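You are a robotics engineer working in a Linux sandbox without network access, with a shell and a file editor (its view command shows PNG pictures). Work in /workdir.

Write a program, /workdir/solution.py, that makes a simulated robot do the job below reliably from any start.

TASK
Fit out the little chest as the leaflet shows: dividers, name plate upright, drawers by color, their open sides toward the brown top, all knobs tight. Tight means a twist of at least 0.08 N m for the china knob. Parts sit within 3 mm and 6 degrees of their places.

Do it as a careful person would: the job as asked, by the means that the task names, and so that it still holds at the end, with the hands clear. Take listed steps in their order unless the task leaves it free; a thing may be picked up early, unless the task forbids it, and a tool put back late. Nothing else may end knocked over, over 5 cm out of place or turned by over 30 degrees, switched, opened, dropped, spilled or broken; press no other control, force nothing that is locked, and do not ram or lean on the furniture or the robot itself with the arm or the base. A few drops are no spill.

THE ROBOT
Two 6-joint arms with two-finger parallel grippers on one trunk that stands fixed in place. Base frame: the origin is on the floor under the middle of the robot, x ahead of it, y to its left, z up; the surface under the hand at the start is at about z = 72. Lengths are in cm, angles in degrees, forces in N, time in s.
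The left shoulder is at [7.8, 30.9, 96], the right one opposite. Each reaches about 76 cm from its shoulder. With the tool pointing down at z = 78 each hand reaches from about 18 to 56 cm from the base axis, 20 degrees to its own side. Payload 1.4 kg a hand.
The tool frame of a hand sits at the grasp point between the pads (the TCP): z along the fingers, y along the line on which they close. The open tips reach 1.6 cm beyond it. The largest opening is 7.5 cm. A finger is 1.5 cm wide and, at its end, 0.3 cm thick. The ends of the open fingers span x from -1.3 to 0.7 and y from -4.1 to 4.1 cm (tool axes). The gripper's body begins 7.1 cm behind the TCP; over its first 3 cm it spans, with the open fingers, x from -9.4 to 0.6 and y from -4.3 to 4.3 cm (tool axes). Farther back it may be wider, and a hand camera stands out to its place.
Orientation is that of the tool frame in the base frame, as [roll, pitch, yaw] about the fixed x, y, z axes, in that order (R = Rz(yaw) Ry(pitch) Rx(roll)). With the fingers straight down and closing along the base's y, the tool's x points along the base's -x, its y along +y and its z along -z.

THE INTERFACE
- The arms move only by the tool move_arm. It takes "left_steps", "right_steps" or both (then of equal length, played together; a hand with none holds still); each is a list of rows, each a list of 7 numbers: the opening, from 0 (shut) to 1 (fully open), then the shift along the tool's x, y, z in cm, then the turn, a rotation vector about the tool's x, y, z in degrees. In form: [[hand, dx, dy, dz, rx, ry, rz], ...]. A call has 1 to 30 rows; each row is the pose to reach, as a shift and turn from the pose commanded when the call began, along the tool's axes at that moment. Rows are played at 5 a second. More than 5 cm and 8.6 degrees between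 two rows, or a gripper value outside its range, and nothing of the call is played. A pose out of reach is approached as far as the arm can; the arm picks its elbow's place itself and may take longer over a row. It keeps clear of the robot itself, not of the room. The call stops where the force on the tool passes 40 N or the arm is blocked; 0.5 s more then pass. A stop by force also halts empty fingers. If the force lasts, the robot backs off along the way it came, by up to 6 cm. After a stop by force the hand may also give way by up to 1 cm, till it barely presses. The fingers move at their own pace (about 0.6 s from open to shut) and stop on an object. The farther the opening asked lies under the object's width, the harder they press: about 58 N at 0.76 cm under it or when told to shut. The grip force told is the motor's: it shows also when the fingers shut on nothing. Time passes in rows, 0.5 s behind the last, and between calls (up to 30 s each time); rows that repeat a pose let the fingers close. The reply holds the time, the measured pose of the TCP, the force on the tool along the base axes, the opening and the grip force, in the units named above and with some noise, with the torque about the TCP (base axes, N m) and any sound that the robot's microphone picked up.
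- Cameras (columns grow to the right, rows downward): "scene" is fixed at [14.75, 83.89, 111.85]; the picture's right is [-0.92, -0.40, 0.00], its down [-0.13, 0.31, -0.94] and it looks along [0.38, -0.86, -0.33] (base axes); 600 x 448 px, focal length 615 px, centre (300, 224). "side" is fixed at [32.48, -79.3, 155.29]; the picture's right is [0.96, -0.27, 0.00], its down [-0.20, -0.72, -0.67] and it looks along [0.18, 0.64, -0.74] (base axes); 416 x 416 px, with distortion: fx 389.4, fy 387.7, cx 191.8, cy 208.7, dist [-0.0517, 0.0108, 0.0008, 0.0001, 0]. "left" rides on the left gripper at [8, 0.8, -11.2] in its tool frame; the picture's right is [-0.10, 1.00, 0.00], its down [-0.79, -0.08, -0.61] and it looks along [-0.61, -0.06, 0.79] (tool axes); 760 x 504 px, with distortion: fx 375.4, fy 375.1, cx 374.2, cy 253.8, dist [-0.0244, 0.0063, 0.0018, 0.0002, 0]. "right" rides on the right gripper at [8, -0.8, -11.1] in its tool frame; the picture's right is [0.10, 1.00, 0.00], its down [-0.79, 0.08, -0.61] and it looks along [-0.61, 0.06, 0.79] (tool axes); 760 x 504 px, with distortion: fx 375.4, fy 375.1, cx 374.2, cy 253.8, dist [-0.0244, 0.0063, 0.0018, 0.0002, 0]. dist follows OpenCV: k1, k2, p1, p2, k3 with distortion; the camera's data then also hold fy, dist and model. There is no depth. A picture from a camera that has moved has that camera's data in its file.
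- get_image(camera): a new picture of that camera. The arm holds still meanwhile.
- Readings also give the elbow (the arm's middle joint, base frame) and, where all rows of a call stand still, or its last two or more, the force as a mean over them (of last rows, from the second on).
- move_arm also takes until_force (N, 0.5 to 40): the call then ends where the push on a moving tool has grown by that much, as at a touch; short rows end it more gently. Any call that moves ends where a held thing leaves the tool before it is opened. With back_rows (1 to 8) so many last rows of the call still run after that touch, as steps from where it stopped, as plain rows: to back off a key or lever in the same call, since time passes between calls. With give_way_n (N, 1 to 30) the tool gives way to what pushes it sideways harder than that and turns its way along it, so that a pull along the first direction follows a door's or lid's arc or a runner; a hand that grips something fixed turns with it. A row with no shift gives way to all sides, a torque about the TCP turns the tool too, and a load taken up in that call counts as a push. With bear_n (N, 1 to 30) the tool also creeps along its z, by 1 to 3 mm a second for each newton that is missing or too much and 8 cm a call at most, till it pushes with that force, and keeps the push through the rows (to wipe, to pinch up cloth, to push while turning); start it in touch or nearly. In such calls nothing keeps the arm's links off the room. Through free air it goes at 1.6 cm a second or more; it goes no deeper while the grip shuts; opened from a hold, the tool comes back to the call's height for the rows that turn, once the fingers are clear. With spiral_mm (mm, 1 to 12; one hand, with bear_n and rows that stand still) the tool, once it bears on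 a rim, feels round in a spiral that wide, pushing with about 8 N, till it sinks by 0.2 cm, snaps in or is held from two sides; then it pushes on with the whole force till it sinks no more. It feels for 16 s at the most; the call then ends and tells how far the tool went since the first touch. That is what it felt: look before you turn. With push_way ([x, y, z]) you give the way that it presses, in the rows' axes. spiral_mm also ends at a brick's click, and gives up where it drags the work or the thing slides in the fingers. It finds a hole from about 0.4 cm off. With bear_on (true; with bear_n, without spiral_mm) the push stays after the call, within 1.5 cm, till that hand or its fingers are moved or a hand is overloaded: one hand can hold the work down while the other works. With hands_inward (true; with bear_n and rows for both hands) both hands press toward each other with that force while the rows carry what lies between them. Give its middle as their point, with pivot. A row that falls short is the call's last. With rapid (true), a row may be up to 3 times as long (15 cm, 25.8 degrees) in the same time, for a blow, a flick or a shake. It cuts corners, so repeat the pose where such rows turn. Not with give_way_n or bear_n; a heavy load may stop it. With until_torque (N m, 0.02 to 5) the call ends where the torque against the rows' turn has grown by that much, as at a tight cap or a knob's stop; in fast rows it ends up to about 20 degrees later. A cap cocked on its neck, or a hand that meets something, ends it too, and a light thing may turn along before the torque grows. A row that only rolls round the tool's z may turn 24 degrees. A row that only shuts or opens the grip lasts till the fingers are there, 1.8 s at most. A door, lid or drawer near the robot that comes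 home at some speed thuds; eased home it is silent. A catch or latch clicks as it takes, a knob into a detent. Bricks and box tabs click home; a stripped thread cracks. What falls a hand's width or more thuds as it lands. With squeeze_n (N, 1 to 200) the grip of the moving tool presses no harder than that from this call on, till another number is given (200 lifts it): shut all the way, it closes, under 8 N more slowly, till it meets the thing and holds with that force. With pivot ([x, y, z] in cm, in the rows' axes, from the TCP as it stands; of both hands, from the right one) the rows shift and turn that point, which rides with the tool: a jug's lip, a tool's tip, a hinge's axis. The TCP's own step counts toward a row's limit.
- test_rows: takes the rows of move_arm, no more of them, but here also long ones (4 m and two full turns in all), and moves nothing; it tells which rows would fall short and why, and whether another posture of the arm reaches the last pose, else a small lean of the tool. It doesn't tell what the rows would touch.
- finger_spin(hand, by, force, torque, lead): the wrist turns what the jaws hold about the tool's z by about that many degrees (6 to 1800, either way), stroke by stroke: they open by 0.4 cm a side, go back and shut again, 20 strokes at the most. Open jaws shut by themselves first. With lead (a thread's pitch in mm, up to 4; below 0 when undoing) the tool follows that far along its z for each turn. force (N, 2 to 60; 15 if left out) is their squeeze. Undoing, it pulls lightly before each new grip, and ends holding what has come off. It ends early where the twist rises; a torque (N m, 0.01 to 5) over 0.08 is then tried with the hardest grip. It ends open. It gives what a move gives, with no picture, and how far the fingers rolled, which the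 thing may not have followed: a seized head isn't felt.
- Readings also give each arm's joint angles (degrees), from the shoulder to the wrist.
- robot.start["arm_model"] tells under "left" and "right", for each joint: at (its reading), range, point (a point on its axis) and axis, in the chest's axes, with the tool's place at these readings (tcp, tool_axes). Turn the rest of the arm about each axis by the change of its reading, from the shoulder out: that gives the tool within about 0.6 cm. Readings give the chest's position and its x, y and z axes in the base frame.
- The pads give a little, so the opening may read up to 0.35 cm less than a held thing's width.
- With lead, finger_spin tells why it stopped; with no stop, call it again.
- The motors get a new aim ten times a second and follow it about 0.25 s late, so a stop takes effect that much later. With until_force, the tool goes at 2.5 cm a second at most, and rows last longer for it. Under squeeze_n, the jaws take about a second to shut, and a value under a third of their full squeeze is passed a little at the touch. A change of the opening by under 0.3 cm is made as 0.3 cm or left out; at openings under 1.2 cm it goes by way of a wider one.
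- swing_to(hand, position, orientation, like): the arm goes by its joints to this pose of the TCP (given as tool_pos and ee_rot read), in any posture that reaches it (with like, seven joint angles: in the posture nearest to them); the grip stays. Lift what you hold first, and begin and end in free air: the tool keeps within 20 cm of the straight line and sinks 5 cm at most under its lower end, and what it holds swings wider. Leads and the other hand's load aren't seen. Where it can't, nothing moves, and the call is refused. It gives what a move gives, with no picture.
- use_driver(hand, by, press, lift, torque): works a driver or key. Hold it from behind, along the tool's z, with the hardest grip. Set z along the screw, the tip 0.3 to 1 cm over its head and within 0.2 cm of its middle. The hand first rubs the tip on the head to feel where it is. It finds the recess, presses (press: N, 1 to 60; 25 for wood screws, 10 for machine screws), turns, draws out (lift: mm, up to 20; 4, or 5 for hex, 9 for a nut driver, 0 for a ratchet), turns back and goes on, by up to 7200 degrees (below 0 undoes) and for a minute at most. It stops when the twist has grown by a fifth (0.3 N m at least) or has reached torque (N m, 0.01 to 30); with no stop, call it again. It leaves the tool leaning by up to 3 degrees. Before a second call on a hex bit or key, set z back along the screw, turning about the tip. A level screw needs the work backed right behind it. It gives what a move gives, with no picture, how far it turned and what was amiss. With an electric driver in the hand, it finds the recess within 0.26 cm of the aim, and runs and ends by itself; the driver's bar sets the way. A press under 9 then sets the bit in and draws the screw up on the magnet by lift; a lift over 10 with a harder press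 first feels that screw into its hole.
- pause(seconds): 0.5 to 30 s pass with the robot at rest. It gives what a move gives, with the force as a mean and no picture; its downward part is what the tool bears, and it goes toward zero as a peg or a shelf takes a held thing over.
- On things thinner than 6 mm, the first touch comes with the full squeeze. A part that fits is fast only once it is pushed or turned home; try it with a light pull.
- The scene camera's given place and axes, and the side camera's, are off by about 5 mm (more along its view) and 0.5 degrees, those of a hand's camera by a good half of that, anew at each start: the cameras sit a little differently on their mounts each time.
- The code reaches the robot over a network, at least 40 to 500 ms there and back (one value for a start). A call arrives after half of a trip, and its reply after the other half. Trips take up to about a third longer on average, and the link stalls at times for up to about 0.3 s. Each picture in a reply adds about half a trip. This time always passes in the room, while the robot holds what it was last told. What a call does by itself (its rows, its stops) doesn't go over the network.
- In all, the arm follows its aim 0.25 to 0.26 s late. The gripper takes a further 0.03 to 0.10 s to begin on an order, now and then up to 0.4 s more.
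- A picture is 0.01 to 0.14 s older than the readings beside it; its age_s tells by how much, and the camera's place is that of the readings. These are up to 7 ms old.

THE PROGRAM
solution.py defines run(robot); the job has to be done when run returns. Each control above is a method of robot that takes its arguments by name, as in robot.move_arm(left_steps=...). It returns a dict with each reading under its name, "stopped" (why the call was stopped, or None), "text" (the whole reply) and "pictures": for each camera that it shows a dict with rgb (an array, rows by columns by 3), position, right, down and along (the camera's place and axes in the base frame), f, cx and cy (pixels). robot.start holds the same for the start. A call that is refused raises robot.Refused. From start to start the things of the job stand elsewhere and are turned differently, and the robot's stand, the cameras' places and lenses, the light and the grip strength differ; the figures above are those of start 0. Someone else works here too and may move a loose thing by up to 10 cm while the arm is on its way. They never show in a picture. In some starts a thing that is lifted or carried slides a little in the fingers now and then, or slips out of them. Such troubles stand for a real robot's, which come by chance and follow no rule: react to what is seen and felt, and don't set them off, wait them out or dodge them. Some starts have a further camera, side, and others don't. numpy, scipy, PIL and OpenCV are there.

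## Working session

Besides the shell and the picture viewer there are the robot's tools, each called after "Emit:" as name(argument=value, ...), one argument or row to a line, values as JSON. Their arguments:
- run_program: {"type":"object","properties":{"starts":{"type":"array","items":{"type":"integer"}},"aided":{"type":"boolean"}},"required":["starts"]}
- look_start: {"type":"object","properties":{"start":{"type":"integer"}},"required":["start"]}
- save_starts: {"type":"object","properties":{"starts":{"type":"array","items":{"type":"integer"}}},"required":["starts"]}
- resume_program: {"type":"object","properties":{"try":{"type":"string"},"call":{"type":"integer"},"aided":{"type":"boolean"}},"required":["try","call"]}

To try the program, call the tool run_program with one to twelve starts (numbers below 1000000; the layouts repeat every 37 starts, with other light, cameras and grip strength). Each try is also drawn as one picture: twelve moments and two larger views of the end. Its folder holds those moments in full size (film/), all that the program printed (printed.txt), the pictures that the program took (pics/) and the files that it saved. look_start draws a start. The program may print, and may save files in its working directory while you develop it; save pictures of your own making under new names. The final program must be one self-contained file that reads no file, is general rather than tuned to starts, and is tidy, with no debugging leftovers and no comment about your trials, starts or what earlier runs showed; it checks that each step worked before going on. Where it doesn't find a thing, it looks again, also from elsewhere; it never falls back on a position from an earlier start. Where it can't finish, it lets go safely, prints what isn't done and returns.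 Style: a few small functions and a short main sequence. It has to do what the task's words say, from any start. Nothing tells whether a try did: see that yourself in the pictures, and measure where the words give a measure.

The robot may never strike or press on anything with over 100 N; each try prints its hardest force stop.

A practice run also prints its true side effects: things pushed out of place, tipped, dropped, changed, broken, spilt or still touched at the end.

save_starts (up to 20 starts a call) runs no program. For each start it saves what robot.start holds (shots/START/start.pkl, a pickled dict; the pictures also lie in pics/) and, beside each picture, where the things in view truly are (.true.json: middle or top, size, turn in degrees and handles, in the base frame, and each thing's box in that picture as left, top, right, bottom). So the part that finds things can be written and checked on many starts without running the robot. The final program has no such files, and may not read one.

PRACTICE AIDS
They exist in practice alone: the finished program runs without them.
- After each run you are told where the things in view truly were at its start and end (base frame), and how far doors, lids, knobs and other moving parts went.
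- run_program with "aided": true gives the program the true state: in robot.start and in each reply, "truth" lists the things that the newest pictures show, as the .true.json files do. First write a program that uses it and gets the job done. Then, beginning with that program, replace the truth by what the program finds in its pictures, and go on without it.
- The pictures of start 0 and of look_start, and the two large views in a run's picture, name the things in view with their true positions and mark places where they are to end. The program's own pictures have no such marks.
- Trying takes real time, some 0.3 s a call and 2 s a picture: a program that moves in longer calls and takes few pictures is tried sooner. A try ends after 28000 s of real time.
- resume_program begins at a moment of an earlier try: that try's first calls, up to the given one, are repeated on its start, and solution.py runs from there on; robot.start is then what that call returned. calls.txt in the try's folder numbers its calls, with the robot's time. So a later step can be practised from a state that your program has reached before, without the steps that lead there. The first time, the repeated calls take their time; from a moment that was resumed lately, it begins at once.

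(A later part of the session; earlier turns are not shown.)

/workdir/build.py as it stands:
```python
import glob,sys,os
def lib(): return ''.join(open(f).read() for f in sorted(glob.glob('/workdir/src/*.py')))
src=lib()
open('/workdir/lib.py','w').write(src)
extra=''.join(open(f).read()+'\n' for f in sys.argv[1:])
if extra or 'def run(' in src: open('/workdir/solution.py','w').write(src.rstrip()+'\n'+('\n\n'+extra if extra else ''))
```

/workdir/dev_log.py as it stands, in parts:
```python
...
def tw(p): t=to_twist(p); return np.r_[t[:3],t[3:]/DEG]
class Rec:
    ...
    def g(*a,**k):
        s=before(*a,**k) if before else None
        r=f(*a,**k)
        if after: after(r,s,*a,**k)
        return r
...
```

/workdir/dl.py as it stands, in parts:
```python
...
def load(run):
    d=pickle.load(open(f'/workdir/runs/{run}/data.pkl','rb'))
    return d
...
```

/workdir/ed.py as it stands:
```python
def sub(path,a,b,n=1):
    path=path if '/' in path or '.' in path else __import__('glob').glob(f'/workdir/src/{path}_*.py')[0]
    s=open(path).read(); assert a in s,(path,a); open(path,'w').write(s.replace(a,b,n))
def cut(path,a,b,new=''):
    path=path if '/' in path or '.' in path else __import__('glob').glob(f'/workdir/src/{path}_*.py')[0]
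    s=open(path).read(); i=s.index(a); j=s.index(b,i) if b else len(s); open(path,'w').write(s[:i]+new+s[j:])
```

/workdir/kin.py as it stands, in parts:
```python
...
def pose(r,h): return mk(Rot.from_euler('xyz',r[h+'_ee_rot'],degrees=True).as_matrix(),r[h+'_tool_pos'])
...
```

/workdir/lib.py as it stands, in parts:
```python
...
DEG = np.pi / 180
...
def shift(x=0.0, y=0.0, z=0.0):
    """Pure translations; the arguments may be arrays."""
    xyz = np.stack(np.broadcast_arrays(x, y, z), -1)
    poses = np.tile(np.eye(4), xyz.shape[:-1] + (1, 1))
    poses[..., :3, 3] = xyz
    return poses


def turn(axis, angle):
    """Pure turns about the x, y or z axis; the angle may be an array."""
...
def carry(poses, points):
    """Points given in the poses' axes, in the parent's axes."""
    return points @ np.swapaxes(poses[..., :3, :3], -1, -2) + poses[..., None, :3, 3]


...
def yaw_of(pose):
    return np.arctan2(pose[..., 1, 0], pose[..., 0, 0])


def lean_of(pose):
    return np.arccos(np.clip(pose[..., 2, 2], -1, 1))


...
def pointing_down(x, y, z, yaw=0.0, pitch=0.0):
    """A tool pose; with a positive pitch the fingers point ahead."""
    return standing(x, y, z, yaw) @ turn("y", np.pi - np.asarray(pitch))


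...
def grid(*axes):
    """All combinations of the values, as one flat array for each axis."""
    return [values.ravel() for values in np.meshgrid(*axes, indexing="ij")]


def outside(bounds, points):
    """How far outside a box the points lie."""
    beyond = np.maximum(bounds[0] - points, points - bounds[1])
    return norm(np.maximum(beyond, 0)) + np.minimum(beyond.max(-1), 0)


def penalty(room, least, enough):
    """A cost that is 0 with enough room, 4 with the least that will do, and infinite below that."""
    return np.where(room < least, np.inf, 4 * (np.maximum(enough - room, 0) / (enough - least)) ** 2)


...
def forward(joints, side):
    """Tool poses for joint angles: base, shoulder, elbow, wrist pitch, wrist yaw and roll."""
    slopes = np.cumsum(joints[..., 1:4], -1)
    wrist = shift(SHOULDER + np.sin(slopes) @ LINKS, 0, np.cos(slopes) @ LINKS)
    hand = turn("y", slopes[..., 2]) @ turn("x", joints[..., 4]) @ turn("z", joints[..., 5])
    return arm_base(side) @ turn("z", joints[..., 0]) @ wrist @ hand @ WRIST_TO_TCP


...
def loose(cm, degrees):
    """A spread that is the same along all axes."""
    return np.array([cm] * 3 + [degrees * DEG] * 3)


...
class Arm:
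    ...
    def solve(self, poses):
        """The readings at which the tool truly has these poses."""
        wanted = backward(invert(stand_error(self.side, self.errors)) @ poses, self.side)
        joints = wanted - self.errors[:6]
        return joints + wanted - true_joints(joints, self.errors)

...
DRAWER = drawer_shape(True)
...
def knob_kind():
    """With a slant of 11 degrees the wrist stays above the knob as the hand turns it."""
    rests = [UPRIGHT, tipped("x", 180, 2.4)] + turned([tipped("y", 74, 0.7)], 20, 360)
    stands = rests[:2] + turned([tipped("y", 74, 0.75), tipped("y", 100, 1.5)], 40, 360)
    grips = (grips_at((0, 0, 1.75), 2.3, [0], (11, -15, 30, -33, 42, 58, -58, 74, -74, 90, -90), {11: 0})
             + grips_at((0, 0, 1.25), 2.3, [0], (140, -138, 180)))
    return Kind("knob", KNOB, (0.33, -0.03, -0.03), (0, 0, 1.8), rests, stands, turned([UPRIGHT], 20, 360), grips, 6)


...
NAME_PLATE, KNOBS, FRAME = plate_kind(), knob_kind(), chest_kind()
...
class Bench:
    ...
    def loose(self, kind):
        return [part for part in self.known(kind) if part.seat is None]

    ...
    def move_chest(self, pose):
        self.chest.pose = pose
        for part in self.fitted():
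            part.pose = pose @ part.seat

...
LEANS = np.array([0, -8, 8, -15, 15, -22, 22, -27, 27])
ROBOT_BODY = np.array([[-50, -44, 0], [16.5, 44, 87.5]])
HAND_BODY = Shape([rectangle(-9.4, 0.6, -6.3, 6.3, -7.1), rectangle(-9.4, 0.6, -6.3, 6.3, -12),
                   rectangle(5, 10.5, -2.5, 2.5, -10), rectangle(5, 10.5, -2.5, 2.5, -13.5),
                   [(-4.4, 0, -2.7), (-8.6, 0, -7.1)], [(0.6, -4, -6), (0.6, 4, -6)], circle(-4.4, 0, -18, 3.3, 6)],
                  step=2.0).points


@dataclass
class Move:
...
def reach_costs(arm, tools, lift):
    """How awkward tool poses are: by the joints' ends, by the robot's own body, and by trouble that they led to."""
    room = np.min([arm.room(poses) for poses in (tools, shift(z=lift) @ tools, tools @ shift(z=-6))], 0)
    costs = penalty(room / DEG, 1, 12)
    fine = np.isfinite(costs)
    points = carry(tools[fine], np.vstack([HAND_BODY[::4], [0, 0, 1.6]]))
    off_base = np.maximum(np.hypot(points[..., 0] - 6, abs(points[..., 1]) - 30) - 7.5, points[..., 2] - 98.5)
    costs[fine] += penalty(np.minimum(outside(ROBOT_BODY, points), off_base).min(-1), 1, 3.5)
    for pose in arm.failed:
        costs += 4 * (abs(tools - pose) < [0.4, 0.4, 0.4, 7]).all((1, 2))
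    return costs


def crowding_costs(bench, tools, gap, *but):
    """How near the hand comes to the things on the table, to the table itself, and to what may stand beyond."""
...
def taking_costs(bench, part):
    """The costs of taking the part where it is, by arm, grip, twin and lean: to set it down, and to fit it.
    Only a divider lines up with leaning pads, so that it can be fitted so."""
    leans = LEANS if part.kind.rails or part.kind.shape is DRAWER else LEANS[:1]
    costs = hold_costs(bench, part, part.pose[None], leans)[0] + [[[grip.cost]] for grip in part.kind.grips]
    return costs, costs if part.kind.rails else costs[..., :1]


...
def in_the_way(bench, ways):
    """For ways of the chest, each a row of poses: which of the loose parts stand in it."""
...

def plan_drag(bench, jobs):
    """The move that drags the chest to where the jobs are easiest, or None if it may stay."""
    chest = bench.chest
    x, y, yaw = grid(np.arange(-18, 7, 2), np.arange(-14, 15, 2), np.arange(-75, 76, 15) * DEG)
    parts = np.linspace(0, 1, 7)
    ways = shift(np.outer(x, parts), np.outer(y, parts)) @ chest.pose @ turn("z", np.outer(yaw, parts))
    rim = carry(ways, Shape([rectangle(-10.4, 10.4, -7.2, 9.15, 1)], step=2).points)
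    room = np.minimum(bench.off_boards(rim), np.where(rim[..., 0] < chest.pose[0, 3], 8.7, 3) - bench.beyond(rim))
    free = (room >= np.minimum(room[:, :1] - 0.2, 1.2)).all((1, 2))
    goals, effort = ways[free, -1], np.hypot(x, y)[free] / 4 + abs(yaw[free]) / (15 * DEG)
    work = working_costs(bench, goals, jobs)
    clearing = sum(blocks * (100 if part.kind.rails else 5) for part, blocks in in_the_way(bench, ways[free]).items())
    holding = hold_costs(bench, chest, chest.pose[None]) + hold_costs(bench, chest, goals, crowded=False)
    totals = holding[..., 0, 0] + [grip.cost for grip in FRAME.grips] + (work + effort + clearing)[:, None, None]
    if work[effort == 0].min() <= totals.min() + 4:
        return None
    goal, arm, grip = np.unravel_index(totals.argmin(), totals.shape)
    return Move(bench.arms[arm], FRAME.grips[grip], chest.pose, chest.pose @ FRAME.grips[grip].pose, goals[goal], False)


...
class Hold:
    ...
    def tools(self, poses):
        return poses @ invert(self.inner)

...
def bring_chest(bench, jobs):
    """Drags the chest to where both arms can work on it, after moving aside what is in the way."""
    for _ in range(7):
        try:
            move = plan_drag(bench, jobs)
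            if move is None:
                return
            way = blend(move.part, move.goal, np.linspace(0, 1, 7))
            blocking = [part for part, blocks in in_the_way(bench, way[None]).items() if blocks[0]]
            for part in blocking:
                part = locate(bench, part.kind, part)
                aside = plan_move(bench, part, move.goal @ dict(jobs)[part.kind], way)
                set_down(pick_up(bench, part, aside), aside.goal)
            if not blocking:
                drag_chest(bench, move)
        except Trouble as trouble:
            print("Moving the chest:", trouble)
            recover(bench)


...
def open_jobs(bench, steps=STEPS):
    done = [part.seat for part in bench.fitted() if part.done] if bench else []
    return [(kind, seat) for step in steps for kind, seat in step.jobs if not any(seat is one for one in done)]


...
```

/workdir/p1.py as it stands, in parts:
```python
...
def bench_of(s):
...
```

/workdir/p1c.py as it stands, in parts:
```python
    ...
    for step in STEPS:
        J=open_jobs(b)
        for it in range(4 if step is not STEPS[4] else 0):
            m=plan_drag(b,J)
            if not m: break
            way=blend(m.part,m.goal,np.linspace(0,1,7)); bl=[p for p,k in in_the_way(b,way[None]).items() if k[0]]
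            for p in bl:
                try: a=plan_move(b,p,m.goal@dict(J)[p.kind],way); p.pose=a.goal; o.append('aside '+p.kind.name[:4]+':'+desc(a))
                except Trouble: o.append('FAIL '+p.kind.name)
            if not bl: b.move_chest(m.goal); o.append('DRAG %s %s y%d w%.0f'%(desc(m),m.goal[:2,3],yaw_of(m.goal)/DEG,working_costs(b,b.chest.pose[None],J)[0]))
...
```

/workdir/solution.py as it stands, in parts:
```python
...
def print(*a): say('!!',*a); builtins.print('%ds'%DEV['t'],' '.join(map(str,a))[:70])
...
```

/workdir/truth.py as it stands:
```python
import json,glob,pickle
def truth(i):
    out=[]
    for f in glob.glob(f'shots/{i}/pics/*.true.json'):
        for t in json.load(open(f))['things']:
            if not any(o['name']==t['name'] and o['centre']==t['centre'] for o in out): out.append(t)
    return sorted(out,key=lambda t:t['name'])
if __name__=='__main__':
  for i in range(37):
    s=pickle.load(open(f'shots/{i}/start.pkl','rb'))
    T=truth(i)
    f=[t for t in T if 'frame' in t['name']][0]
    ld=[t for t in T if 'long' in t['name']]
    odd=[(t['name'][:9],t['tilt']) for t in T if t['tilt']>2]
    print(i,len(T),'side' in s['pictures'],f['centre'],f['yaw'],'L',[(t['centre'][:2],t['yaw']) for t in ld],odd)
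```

```bash
cd /workdir && grep -l "robot's body" runs/*/printed.txt runs/*/calls.txt | head; grep -l test_rows runs/*/solution.py | head; grep -h -i -B1 -A1 "robot's body" runs/*/printed.txt | cut -c1-220 | head -30; cat b3.py | cut -c1-250; ls start0/pics shots/0/pics
```

```text
runs/018_start26/printed.txt
runs/019_start26/printed.txt
runs/031_start11/printed.txt
runs/005_start11/solution.py
runs/005_start26/solution.py
runs/018_start26/solution.py
runs/019_start26/solution.py
runs/020_start26/solution.py
0 22 -36 [29. 33. 28. 25. 24.] [-16.39  17.77 135.85  26.38  -0.   -16.39] right hand would fall short: row 5 (row 5: the arm would meet the robot's body; short by 1.1 cm and 0.0 degrees; no clear posture reaches the las
0 25 -36 [30. 40. 34. 32. 31.] [-14.38  21.74 128.87  29.38  -0.   -14.38] right hand would fall short: row 5 (row 5: the arm would meet the robot's body; short by 1.1 cm and 0.0 degrees; no clear posture reaches the las
0 28 -36 [30. 42. 41. 39. 38.] [-12.8   25.74 121.61  32.65  -0.   -12.8 ] every row is in reach
0 22 -20 [30. 37. 31. 29. 28.] [ 26.11  19.77 132.37  27.86   0.    26.11] right hand would fall short: row 5 (row 5: the arm would meet the robot's body; short by 1.0 cm and 0.0 degrees; no clear posture reaches the las
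0 25 -20 [30. 43. 37. 35. 34.] [ 23.14  23.51 125.69  30.8    0.    23.14] right hand would fall short: row 5 (row 5: the arm would meet the robot's body; short by 1.0 cm and 0.0 degrees; no clear posture reaches the las
0 28 -20 [30. 42. 44. 42. 41.] [ 20.75  27.34 118.66  34.     0.    20.75] every row is in reach
0 22 -5 [29. 40. 51. 53. 52.] [ 50.79  33.02 107.96  39.02   0.    50.79] right hand would fall short: row 5 (row 5: the arm would meet the robot's body; short by 0.9 cm and 0.0 degrees; no clear posture reaches the last
0 26 -5 [27. 37. 48. 54. 58.] [ 45.7   36.93 100.47  42.6    0.    45.7 ] every row is in reach
0 30 -5 [24. 35. 44. 50. 54.] [41.36 41.39 91.83 46.79  0.   41.36] every row is in reach
90 22 -36 [22. 22. 16. 14. 12.] [ -5.71  10.32 147.93  21.75  -0.   -95.71] right hand would fall short: row 3, 4, 5 (row 3: the arm would meet the robot's body; short by 2.0 cm and 0.0 degrees; no clear posture reaches 
90 25 -36 [23. 23. 23. 20. 19.] [ -4.81  14.69 141.03  24.28  -0.   -94.81] every row is in reach
90 28 -36 [24. 24. 24. 24. 24.] [ -4.16  18.86 133.96  27.18  -0.   -94.16] every row is in reach
90 22 -20 [29. 34. 28. 26. 25.] [ 41.99  18.13 135.23  26.64  -0.   -48.01] right hand would fall short: row 3, 4, 5 (row 3: the arm would meet the robot's body; short by 2.1 cm and 0.0 degrees; no clear posture reaches 
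90 25 -20 [30. 39. 34. 31. 30.] [ 37.16  21.31 129.65  29.04  -0.   -52.84] every row is in reach
90 28 -20 [30. 43. 39. 37. 36.] [ 33.21  24.67 123.58  31.75  -0.   -56.79] every row is in reach
90 22 -5 [28. 39. 49. 55. 55.] [ 61.44  34.77 104.62  40.61  -0.   -28.56] right hand would fall short: row 3, 4, 5 (row 3: the arm would meet the robot's body; short by 2.0 cm and 0.0 degrees; no clear posture reaches t
90 26 -5 [26. 37. 47. 53. 58.] [ 55.77  37.86  98.66  43.47  -0.   -34.23] every row is in reach
90 30 -5 [24. 34. 44. 50. 54.] [ 50.77  41.57  91.47  46.96  -0.   -39.23] every row is in reach
-90 22 -36 [28. 29. 23. 20. 19.] [-33.02  14.71 141.    24.29   0.    56.98] right hand would fall short: row 3, 4, 5 (row 3: the arm would meet the robot's body; short by 2.0 cm and 0.0 degrees; no clear posture reaches
-90 25 -36 [30. 34. 29. 26. 25.] [-28.69  18.31 134.91  26.78   0.    61.31] every row is in reach
-90 28 -36 [30. 40. 35. 33. 32.] [-25.3   21.99 128.44  29.58   0.    64.7 ] every row is in reach
-90 22 -20 [9. 9. 9. 9. 9.] [ 19.29  11.63 145.93  22.44   0.   109.29] right hand would fall short: row 3, 4, 5 (row 3: the arm would meet the robot's body; short by 2.1 cm and 0.0 degrees; no clear posture reaches the 
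-90 25 -20 [12. 12. 12. 12. 12.] [ 16.42  15.74 139.3   24.97   0.   106.42] every row is in reach
--
-25 74.5 0 0 0 1.0 x 25.0 the arm would meet the robot's body 0.7 [ 12.06  21.43 129.43  29.14   0.    12.06]
-25 74.5 90 0 0 1.0 x 22.0 the arm would meet the robot's body 0.8 [ 30.43  13.96 142.22  23.82  -0.   -59.57]
-25 78 0 0 0 1.0 x 18.0 the arm would meet the robot's body 1.3 [ 16.96   0.52 143.28  36.2    0.    16.96]
-25 78 90 0 0 1.0 x 22.0 the arm would meet the robot's body 0.8 [ 30.43   3.45 140.17  36.37  -0.   -59.57]
-25 82 0 0 0 1.0 x 21.0 the arm would meet the robot's body 0.7 [ 14.45  -2.61 132.96  49.65   0.    14.45]
-25 82 90 0 0 1.0 x 21.0 the arm would meet the robot's body 1.1 [ 32.07  -8.13 137.78  50.35  -0.   -57.93]
from b1 import *
for run,idx in eval(sys.argv[1]).items():
    d=load('031_start%d'%run)
    for i in idx:
        e=d['log'][i]; s=1 if e['h']=='left' else -1; er=d['arms'][e['h']][0]
        t=true_pose(e['joints'],s,er); a=true_pose(e['aim'],s,er)
        P=carry(t,HAND_BODY)
        print(run,i,e['h'],(e['joints']/DEG).round(),'tool',t[:3,3],'aim-tool',(a-t)[:3,3],'cam',place(t,[8,0,-11]),'body',outside(ROBOT_BODY,P).min().round(1))
shots/0/pics:
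000_left.json
000_left.png
000_left.true.json
000_right.json
000_right.png
000_right.true.json
000_scene.json
000_scene.png
000_scene.true.json
000_side.json
000_side.png
000_side.true.json

start0/pics:
000_left.json
000_left.png
000_right.json
000_right.png
000_scene.json
000_scene.png
000_side.json
000_side.png
```

View /workdir/runs/031_start11/film.png

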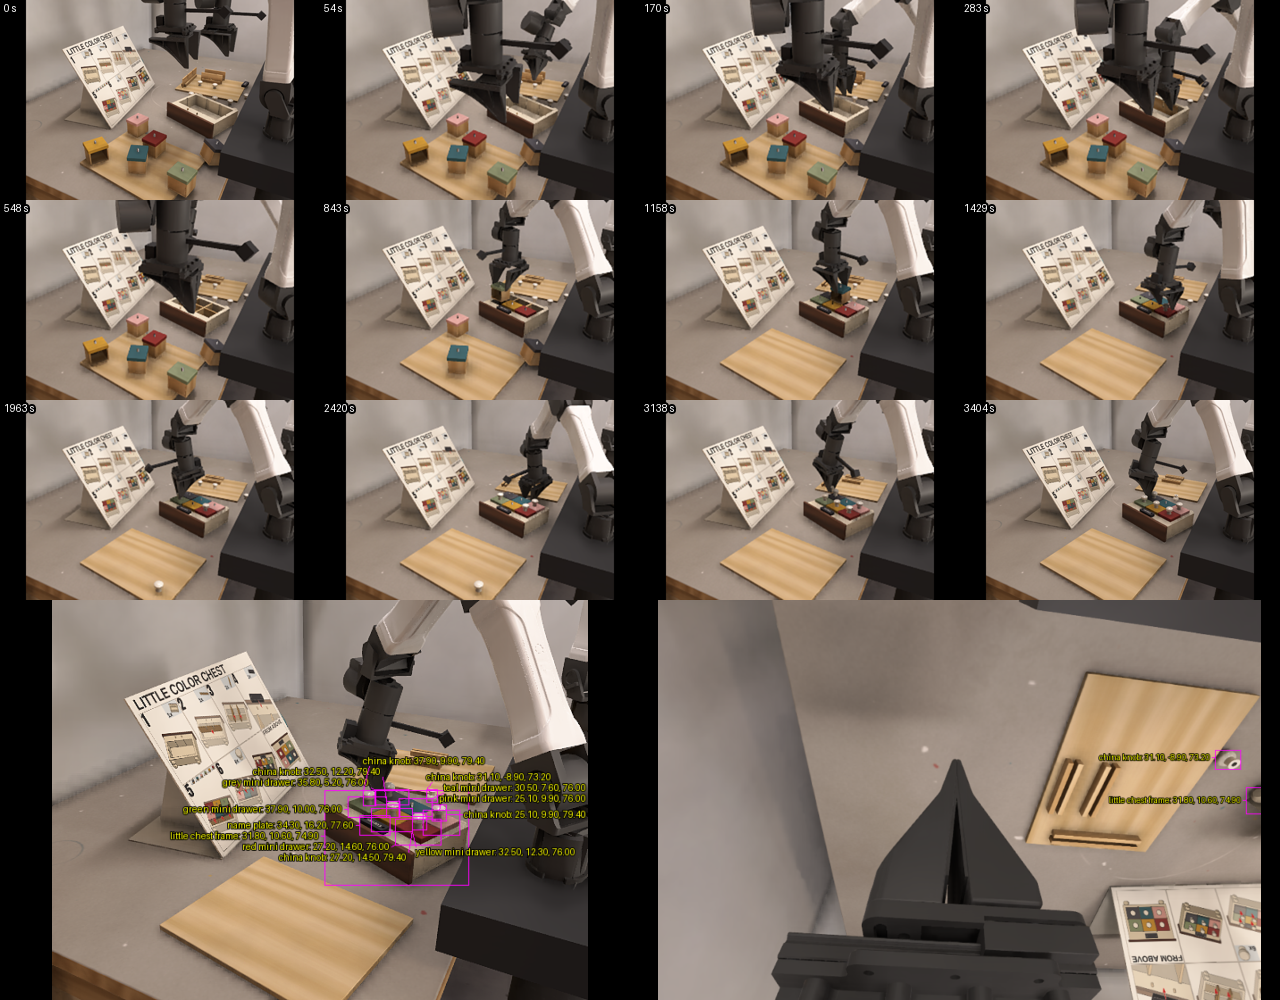

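```bash
cd /workdir && python - <<'E'
from truth import *
for i in range(37):
    T=truth(i); near=[(t['name'].split()[-1][:5],t['centre'][:2],round(t['yaw']),round(t['tilt'])) for t in T if t['centre'][0]<25.5]
    if near: print(i,len(T),near)
E
sed -n '/^def run/,$p' runs/019_start26/solution.py | head -40 | cut -c1-220
```

```text
4 16 [('drawe', [21.9, 47.2], -106, 0), ('plate', [24.0, -22.5], 97, 0)]
11 16 [('knob', [24.9, -7.5], -155, 0), ('drawe', [24.4, 44.2], 170, 0), ('drawe', [20.7, 29.8], 139, 18), ('plate', [22.9, -28.8], 83, 0)]
12 16 [('knob', [20.8, -2.5], 66, 180), ('drawe', [20.4, 44.9], 123, 12)]
26 16 [('knob', [23.7, -4.0], 56, 70), ('drawe', [19.2, 43.1], 152, 0), ('plate', [22.0, -36.2], -160, 0)]
30 16 [('plate', [25.1, -31.3], 177, 10)]
def run(robot):
    robot=Rec(robot); arms=restore(robot,STATE); a=arms[0]; resync(a)
    a.swing(pointing_down(36,-30,90))
    out=[]
    xs=np.arange(36,6,-1.0)
    def probe(y,z,yaw,pitch,roll=0,op=1.0):
        P=pointing_down(xs,y,z,yaw*DEG,pitch*DEG)@turn('x',roll*DEG)
        J=backward(P,-1)
        st=to_twist(invert(forward(a.aim,-1))@P)
        rows=np.c_[np.full(len(P),op),st[:,:3],st[:,3:]/DEG].tolist()
        try: r=robot.test_rows(right_steps=rows)['text']
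        except robot.Refused as e: r='REF '+str(e)
        m=re.search(r'\(row (\d+): ([^;]*); short by ([\d.]+) cm',r)
        if m:
            k=int(m.group(1))-1
            print(y,z,yaw,pitch,roll,op,'x',xs[k],m.group(2)[:40],m.group(3),J[k]/DEG); out.append((y,z,yaw,pitch,roll,op,xs[k],m.group(2),float(m.group(3))))
        else: print(y,z,yaw,pitch,roll,op,r[:60])
    for z in (74.5,78,82,85,88,92,96):
        for yaw in (0,90): probe(-25,z,yaw,0)
    for y in (-60,-50,-45,-40,-35,-15,-5,5): 
        for yaw in (0,90): probe(y,74.5,yaw,0)
    for yaw in (-90,-60,-30,30,60,120,150): probe(-25,74.5,yaw,0)
    for pitch in (-30,-15,15,30):
        for yaw in (0,90): probe(-25,74.5,yaw,pitch)
    for roll in (-15,15): probe(-25,74.5,90,0,roll)
    probe(-25,74.5,90,0,0,0.0); probe(-25,74.5,0,0,0,0.0)
    pickle.dump(out,open('keep.pkl','wb'))
```

```bash
cd /workdir && python - <<'E'
from lib import *
import pickle
K=pickle.load(open('runs/019_start26/keep.pkl','rb'))
for y,z,yaw,pitch,roll,op,x,why,short in K:
    P=carry(pointing_down(x,y,z,yaw*DEG,pitch*DEG)@turn('x',roll*DEG),np.vstack([HAND_BODY,[0,0,1.6]])); d=outside(ROBOT_BODY,P)
    if 'body' in why: print((y,z,yaw,pitch,roll,op),'x',x,short,'d %.1f'%d.min(),np.vstack([HAND_BODY,[0,0,1.6]])[d.argmin()].round(1),end=' | ')
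E
```

```text
(-25, 74.5, 0, 0, 0, 1.0) x 25.0 0.7 d -2.0 [ 10.5  -1.2 -10. ] | (-25, 74.5, 90, 0, 0, 1.0) x 22.0 0.8 d -0.8 [-0.4  6.3 -7.1] | (-25, 78, 0, 0, 0, 1.0) x 18.0 1.3 d 0.5 [  5.9  -2.5 -10. ] | (-25, 78, 90, 0, 0, 1.0) x 22.0 0.8 d -0.8 [-0.4  6.3 -7.1] | (-25, 82, 0, 0, 0, 1.0) x 21.0 0.7 d 3.9 [ 0.6 -3.  -6. ] | (-25, 82, 90, 0, 0, 1.0) x 21.0 1.1 d 1.6 [ 0.6  3.  -6. ] | (-25, 85, 0, 0, 0, 1.0) x 21.0 0.6 d 4.5 [0.  0.  1.6] | (-25, 85, 90, 0, 0, 1.0) x 20.0 0.9 d 3.5 [0.  0.  1.6] | (-25, 88, 0, 0, 0, 1.0) x 20.0 0.5 d 3.5 [0.  0.  1.6] | (-25, 88, 90, 0, 0, 1.0) x 17.0 0.5 d 0.5 [0.  0.  1.6] | (-25, 92, 0, 0, 0, 1.0) x 15.0 1.1 d 2.9 [0.  0.  1.6] | (-25, 92, 90, 0, 0, 1.0) x 16.0 1.1 d 2.9 [0.  0.  1.6] | (-25, 96, 0, 0, 0, 1.0) x 13.0 0.5 d 6.9 [0.  0.  1.6] | (-25, 96, 90, 0, 0, 1.0) x 15.0 0.6 d 6.9 [0.  0.  1.6] | (-45, 74.5, 0, 0, 0, 1.0) x 16.0 1.1 d -1.5 [  9.6   2.5 -10. ] | (-40, 74.5, 0, 0, 0, 1.0) x 25.0 0.7 d -2.0 [ 10.5  -1.2 -10. ] | (-40, 74.5, 90, 0, 0, 1.0) x 22.0 0.8 d -0.8 [-0.4  6.3 -7.1] | (-35, 74.5, 0, 0, 0, 1.0) x 25.0 0.7 d -2.0 [ 10.5  -1.2 -10. ] | (-35, 74.5, 90, 0, 0, 1.0) x 22.0 0.8 d -0.8 [-0.4  6.3 -7.1] | (-15, 74.5, 0, 0, 0, 1.0) x 25.0 0.8 d -2.0 [ 10.5  -1.2 -10. ] | (-15, 74.5, 90, 0, 0, 1.0) x 22.0 0.8 d -0.8 [-0.4  6.3 -7.1] | (-5, 74.5, 0, 0, 0, 1.0) x 25.0 0.7 d -2.0 [ 10.5  -1.2 -10. ] | (-5, 74.5, 90, 0, 0, 1.0) x 22.0 0.8 d -0.8 [-0.4  6.3 -7.1] | (5, 74.5, 0, 0, 0, 1.0) x 25.0 0.9 d -2.0 [ 10.5  -1.2 -10. ] | (5, 74.5, 90, 0, 0, 1.0) x 22.0 0.8 d -0.8 [-0.4  6.3 -7.1] | (-25, 74.5, -90, 0, 0, 1.0) x 22.0 0.7 d -0.8 [-6.4 -6.3 -7.1] | (-25, 74.5, -60, 0, 0, 1.0) x 22.0 0.6 d -1.5 [  9.6  -2.5 -10. ] | (-25, 74.5, -30, 0, 0, 1.0) x 24.0 1.2 d -2.2 [ 10.5  -1.2 -10. ] | (-25, 74.5, 30, 0, 0, 1.0) x 24.0 0.5 d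 -2.2 [ 10.5   1.2 -10. ] | (-25, 74.5, 60, 0, 0, 1.0) x 21.0 1.2 d -2.5 [  9.6   2.5 -10. ] | (-25, 74.5, 120, 0, 0, 1.0) x 26.0 0.5 d -0.2 [-8.4  6.3 -7.1] | (-25, 74.5, 0, -30, 0, 1.0) x 14.0 0.5 d -3.3 [0.  0.  1.6] | (-25, 74.5, 90, -30, 0, 1.0) x 22.0 0.7 d -0.8 [-0.4  6.3 -7.1] | (-25, 74.5, 0, -15, 0, 1.0) x 16.0 0.5 d -2.0 [  5.    1.2 -10. ] | (-25, 74.5, 90, -15, 0, 1.0) x 22.0 0.7 d -0.8 [-0.4  6.3 -7.1] | (-25, 74.5, 0, 15, 0, 1.0) x 29.0 0.5 d -1.1 [ 10.5  -1.2 -13.5] | (-25, 74.5, 90, 15, 0, 1.0) x 22.0 0.8 d -0.8 [-0.4  6.3 -7.1] | (-25, 74.5, 0, 30, 0, 1.0) x 31.0 0.4 d -1.3 [ 10.5  -1.2 -13.5] | (-25, 74.5, 90, 30, 0, 1.0) x 22.0 0.8 d -0.8 [-0.4  6.3 -7.1] | (-25, 74.5, 90, 0, -15, 1.0) x 20.0 1.1 d -0.7 [-0.4  6.3 -7.1] | (-25, 74.5, 90, 0, 15, 1.0) x 23.0 1.3 d -2.7 [ -0.4   6.3 -12. ] | (-25, 74.5, 90, 0, 0, 0.0) x 22.0 0.8 d -0.8 [-0.4  6.3 -7.1] | (-25, 74.5, 0, 0, 0, 0.0) x 25.0 0.7 d -2.0 [ 10.5  -1.2 -10. ] | 
```

```bash
cd /workdir && python - <<'E'
from ed import *
sub('70','''    points = carry(tools[fine], np.vstack([HAND_BODY[::4], [0, 0, 1.6]]))
    off_base = np.maximum(np.hypot(points[..., 0] - 6, abs(points[..., 1]) - 30) - 7.5, points[..., 2] - 98.5)
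    costs[fine] += penalty(np.minimum(outside(ROBOT_BODY, points), off_base).min(-1), 1, 3.5)''','''    points = carry(forward(arm.solve(tools[fine]), arm.side), HAND_CORNERS)
    off_base = np.maximum(np.hypot(points[..., 0] - 6, abs(points[..., 1]) - 30) - 8.5, points[..., 2] - 99.5)
    costs[fine] += 1.5 * penalty(np.minimum(outside(ROBOT_BODY, points), off_base).min(-1), 0, 3)''')
sub('70','''                  step=2.0).points
''','''                  step=2.0).points
HAND_CORNERS = np.vstack([np.c_[*grid([-9.4, 0.6], [-6.3, 6.3], [-7.1, -12])],
                          np.c_[*grid([5, 9.5], [-2.5, 2.5], [-10, -13.5])], [0, 0, 1.6]])
''')
sub('45','(140, -138, 180)','(140, -138, 162, -162, 180)')
sub('70','''def plan_drag(bench, jobs):
    """The move that drags the chest to where the jobs are easiest, or None if it may stay."""''','''def plan_drag(bench, jobs, tried):
    """The move that drags the chest to where the jobs are easiest, or None if it may stay.
    A part in the way costs the more, the oftener moving it aside has been tried."""''')
sub('70','''    clearing = sum(blocks * (100 if part.kind.rails else 5) for part, blocks in in_the_way(bench, ways[free]).items())''','''    clearing = sum(blocks * (100 if part.kind.rails else 5 * 4 ** tried.count(part))
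                   for part, blocks in in_the_way(bench, ways[free]).items())''')
sub('80','''    for _ in range(7):
        try:
            move = plan_drag(bench, jobs)''','''    tried = []
    for _ in range(7):
        try:
            move = plan_drag(bench, jobs, tried)''')
sub('80','''            for part in blocking:
''','''            for part in blocking:
                tried.append(part)
''')
sub('p1c.py','J=open_jobs(b)','J=open_jobs(b); tried=[]')
sub('p1c.py','plan_drag(b,J)','plan_drag(b,J,tried)')
sub('p1c.py','            for p in bl:\n','            for p in bl:\n                tried.append(p)\n')
E
python build.py dev_log.py; (OMP_NUM_THREADS=1 python p1c.py "[41,49]" >/tmp/a 2>&1 & OMP_NUM_THREADS=1 python p1c.py "[63,38]" >/tmp/b 2>&1; wait; cat /tmp/a /tmp/b); python -m pyflakes lib.py 2>/dev/null | head
```

```text
41 FAIL grey drawer aside knob:R/s74 aside knob:L/s11 DRAG L [38.5  5.9] y93 w16 lon:R sho:R sho:R/s11 nam:R/s15>R red:L yel:L gre:L pin:L tea:L gre:L/s90>L/s45>L kno:R/s11 kno:L/s58>L/s42>L/s11 kno:R/s11 kno:R/s11 kno:L/s11 kno:L/s11 128s
49 DRAG L [34.7  8.7] y44 w4 lon:R sho:R sho:R nam:R red:L yel:L/s110>R/s43>R gre:L pin:L tea:L gre:L/s43>L kno:R/s11 kno:FAIL kno:L/s11 kno:R/s11 kno:L/s11 kno:R/s11>L/s11 121s
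63 DRAG R [35.5  4.4] y-9 w15 lon:R sho:R sho:R nam:FAIL red:L yel:L gre:L/s20>L pin:L tea:L gre:L kno:L/s11 kno:L/s11 kno:R/s30>L/s11 kno:R/s11 kno:R/s11 kno:R/s33>L/s11 99s
38 DRAG R [31.8  9.4] y-90 w9 lon:R sho:R sho:R nam:FAIL red:L yel:L/s11 gre:L/s11 pin:L tea:L gre:L kno:L/s11 kno:R/s11 kno:L/s140>L/s90>L/s42>L/s11 kno:R/s11 kno:R/s11 kno:R/s11 128s
```

```bash
cd /workdir && cat > p3.py <<'E'
from p1 import *
import lib
def why(b,p):
    print(p.kind.name,p.middle,round(lean_of(p.pose)/DEG),round(yaw_of(p.pose)/DEG))
    for a in b.arms:
        L=[(g,tw) for g in p.kind.grips for tw in p.kind.twins]
        T=np.array([p.pose@tw@g.pose for g,tw in L]); W=np.array([g.width for g,_ in L]); ok=(T[:,2,2]<-.5)&(abs(T[:,2,1])<.6); T=T[ok]; W=W[ok]
        room=np.min([a.room(x) for x in (T,shift(z=2.5)@T,T@shift(z=-6))],0)/DEG; T=T[room>-8];W=W[room>-8]; room=room[room>-8]
        if not len(T): continue
        body=outside(ROBOT_BODY,carry(forward(a.solve(T),a.side),HAND_CORNERS)).min(1); bt=outside(ROBOT_BODY,carry(T,HAND_CORNERS)).min(1)
        cr=np.array([crowding_costs(b,t[None],w+1.8,p)[0] for t,w in zip(T,W)])
        for k in np.argsort(-body+5*np.isinf(cr))[:6]: print('   ',a.name,W[k],'z',T[k,:3,2],'x',T[k,:3,0],'room %.0f body %.1f %.1f crowd %.1f'%(room[k],body[k],bt[k],cr[k]),a.solve(T[k])/DEG)
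for s,kind in ((38,NAME_PLATE),(49,KNOBS),(63,NAME_PLATE)):
    b=bench_of(s)
    b.move_chest(plan_drag(b,open_jobs(b),[]).goal)
    print(s,b.chest.middle)
    for p in b.loose(kind):
        if not np.isfinite(taking_costs(b,p)[0].min()) or s!=49: why(b,p); print(taking_costs(b,p)[0].min())
E
python p3.py
```

```text
38 [33.3  9.4 75. ]
name plate [ 25.5 -30.3  73. ] 11 46
    right 2.0 z [ 0.  -0.1 -1. ] x [-0.7 -0.7  0.1] room 27 body -0.2 0.2 crowd 0.0 [ 13.   21.8 132.5  27.7   7.8 -32.1]
    right 2.0 z [ 0.  -0.1 -1. ] x [-0.7 -0.7  0.1] room 27 body -0.2 0.2 crowd 0.0 [ 12.9  22.7 132.6  26.7   7.8 -32.2]
    right 5.4 z [-0.   0.2 -1. ] x [-0.7  0.7  0.2] room 30 body -0.3 0.1 crowd 0.2 [-17.6  24.5 130.   30.2 -11.8  24.7]
    right 5.4 z [-0.   0.2 -1. ] x [-0.7  0.7  0.2] room 30 body -0.4 0.1 crowd 0.7 [-17.5  25.4 130.1  29.2 -11.9  24.9]
    right 2.0 z [ 0.2  0.  -1. ] x [-0.7 -0.7 -0.2] room 15 body -1.9 -1.6 crowd 0.0 [  5.5  11.9 145.   12.4  -1.6 -40.4]
    right 2.0 z [ 0.2  0.  -1. ] x [-0.7 -0.7 -0.2] room 15 body -2.0 -1.8 crowd 0.0 [  5.5  13.2 145.   11.2  -1.6 -40.3]
inf
49 [33.7  9.8 75. ]
knob [20.9 -2.4 73. ] 178 93
    right 2.3 z [-0.6  0.3 -0.7] x [ 0.7 -0.3 -0.7] room -4 body 0.1 0.5 crowd 1.4 [  45.7   39.9  103.5   50.7  -41.9 -113.7]
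    right 2.3 z [-0.6  0.3 -0.7] x [ 0.7 -0.3 -0.7] room -4 body -0.1 0.3 crowd 5.4 [  46.1   40.2  103.8   49.7  -42.  -113.1]
    right 2.3 z [-0.2  0.3 -0.9] x [-0.6  0.7  0.3] room 27 body -0.6 -0.6 crowd 0.0 [ 43.9  34.  117.2  27.  -20.3  90.8]
    right 2.3 z [-0.3  0.2 -0.9] x [-0.8  0.4  0.3] room 46 body -0.7 -0.7 crowd 1.6 [ 44.8  38.8 106.4  39.1 -19.4  70.6]
    right 2.3 z [-0.3  0.1 -0.9] x [-0.9  0.1  0.3] room 39 body -0.8 -0.7 crowd 1.6 [ 47.3  43.4  96.3  49.5 -16.8  52.4]
    right 2.3 z [-0.3 -0.  -1. ] x [-0.9 -0.2  0.3] room 31 body -0.8 -0.7 crowd 2.1 [ 50.9  47.4  87.6  57.7 -13.1  35.8]
    left 2.3 z [-0.2  0.3 -0.9] x [-0.6  0.7  0.3] room 8 body -0.4 -0.6 crowd 0.0 [-62.3  63.   56.1  79.7   4.7 -14.7]
    left 2.3 z [-0.3  0.2 -0.9] x [-0.8  0.4  0.3] room 14 body -0.5 -0.7 crowd 1.6 [-58.4  59.5  63.   74.3   9.1 -30.3]
    left 2.3 z [-0.3  0.1 -0.9] x [-0.9  0.1  0.3] room 23 body -0.6 -0.7 crowd 1.6 [-55.   54.5  73.   66.1  13.  -46.8]
    left 2.3 z [-0.3 -0.  -1. ] x [-0.9 -0.2  0.3] room 34 body -0.7 -0.7 crowd 2.1 [-52.5  48.6  84.6  55.8  15.9 -64.6]
    left 2.3 z [-0.2  0.3 -0.9] x [-0.6  0.7  0.3] room 9 body -0.8 -0.9 crowd 0.0 [-62.3  63.1  56.7  79.    4.7 -14.7]
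    left 2.3 z [-0.3  0.2 -0.9] x [-0.8  0.4  0.3] room 15 body -0.8 -1.0 crowd 3.1 [-58.5  59.7  63.4  73.7   9.2 -30.4]
inf
63 [35.8  6.  75. ]
name plate [ 22.  -36.4  72.5] 0 21
    right 5.4 z [-0.1  0.2 -1. ] x [-0.3  0.9  0.3] room 33 body -0.5 0.0 crowd 3.9 [-37.8  29.  126.7  37.4  -7.2  30.8]
    right 5.4 z [-0.1  0.2 -1. ] x [-0.3  0.9  0.3] room 33 body -0.5 0.0 crowd 3.9 [-37.7  29.8 126.9  36.5  -7.2  30.9]
    right 5.4 z [ 0. -0. -1.] x [-0.4  0.9 -0. ] room 21 body -1.2 -0.7 crowd 2.1 [-31.   17.7 139.2  23.4   0.5  38.4]
    right 5.4 z [ 0. -0. -1.] x [-0.4  0.9 -0. ] room 21 body -1.2 -0.7 crowd 2.3 [-31.   18.7 139.3  22.2   0.5  38.3]
    right 2.0 z [-0.2 -0.1 -1. ] x [-0.9 -0.3  0.3] room 34 body -1.4 -1.2 crowd 0.6 [ -8.2  29.7 125.8  38.3   7.3 -28. ]
    right 2.0 z [-0.2 -0.1 -1. ] x [-0.9 -0.3  0.3] room 34 body -1.7 -1.5 crowd 0.6 [ -8.3  30.4 126.   37.3   7.3 -28.1]
inf
```

```bash
cd /workdir && python - <<'E'
from ed import *
sub('70','leans = LEANS if part.kind.rails or part.kind.shape is DRAWER else LEANS[:1]','leans = LEANS if part.kind.rails or part.kind.shape is DRAWER else LEANS[:5]')
sub('70','off_base).min(-1), 0, 3)','off_base).min(-1), -0.4, 3)')
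E
python build.py dev_log.py; (OMP_NUM_THREADS=1 python -m cProfile -s cumtime p1c.py "[49]" | head -32 | cut -c1-250 >/tmp/a 2>&1 & OMP_NUM_THREADS=1 python p1c.py "[63,38]" >/tmp/b 2>&1; wait; cat /tmp/a /tmp/b)
```

```text
49 DRAG L [34.7  8.7] y44 w4 lon:R sho:R sho:R nam:R red:L yel:L/s110>R/s43>R gre:L pin:L tea:L gre:L/s43>L kno:R/s11 kno:R/s138/l-8>R/s90>R/s42>L/s11 kno:L/s11 kno:R/s11 kno:L/s11 kno:R/s11>L/s11 147s
         90721189 function calls (90704960 primitive calls) in 147.418 seconds

   Ordered by: cumulative time

   ncalls  tottime  percall  cumtime  percall filename:lineno(function)
    517/1    0.005    0.000  147.418  147.418 {built-in method builtins.exec}
        1    0.001    0.001  147.418  147.418 p1c.py:1(<module>)
      283    2.288    0.008  145.155    0.513 lib.py:1257(hold_costs)
        6    0.007    0.001   82.855   13.809 lib.py:1343(working_costs)
    16016    0.379    0.000   81.216    0.005 lib.py:1247(crowding_costs)
        5    0.018    0.004   76.105   15.221 lib.py:1366(plan_drag)
    16030    3.862    0.000   65.516    0.004 lib.py:1025(clearance)
    28768    1.871    0.000   60.360    0.002 lib.py:1234(reach_costs)
       23    0.006    0.000   59.808    2.600 lib.py:1322(plan_move)
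      155    0.007    0.000   58.053    0.375 lib.py:1288(taking_costs)
   541816   12.951    0.000   54.569    0.000 lib.py:108(outside)
        7    0.008    0.001   47.313    6.759 lib.py:1310(stand_costs)
  2237477   45.640    0.000   45.640    0.000 {method 'reduce' of 'numpy.ufunc' objects}
    86304    0.381    0.000   40.392    0.000 lib.py:508(room)
      111    0.019    0.000   36.475    0.329 lib.py:1277(fitting_costs)
   878702    0.312    0.000   32.571    0.000 {method 'max' of 'numpy.ndarray' objects}
   878703    0.196    0.000   32.259    0.000 _methods.py:41(_amax)
   115072    1.791    0.000   32.002    0.000 lib.py:502(solve)
   201376   14.098    0.000   28.908    0.000 lib.py:141(backward)
   846565    0.620    0.000   16.120    0.000 lib.py:73(norm)
   846565    3.502    0.000   15.411    0.000 _linalg.py:2623(norm)
   663292    2.076    0.000   10.870    0.000 lib.py:29(shift)
   918280    0.593    0.000    9.327    0.000 lib.py:60(invert)
   918280    3.823    0.000    8.635    0.000 _linalg.py:557(inv)
    16016    0.046    0.000    8.337    0.001 lib.py:1230(hand_points)
   115072    0.582    0.000    8.326    0.000 lib.py:456(stand_error)
63 DRAG R [35.5  4.4] y-9 w15 lon:R sho:R sho:R nam:R/s15/l8>L red:L yel:L gre:L pin:L tea:L gre:L kno:L/s11 kno:L/s11 kno:R/s30>L/s11 kno:R/s11 kno:R/s11 kno:L/s33/l-8>L/s11 99s
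38 DRAG R [31.8  9.4] y-90 w9 lon:R sho:R sho:R nam:R/s15/l-8>L red:L yel:L/s11 gre:L/s11 pin:L tea:L gre:L kno:L/s11 kno:R/s11 kno:L/s140/l8>L/s90>L/s42>L/s11 kno:R/s11 kno:R/s11 kno:R/s11 107s
```

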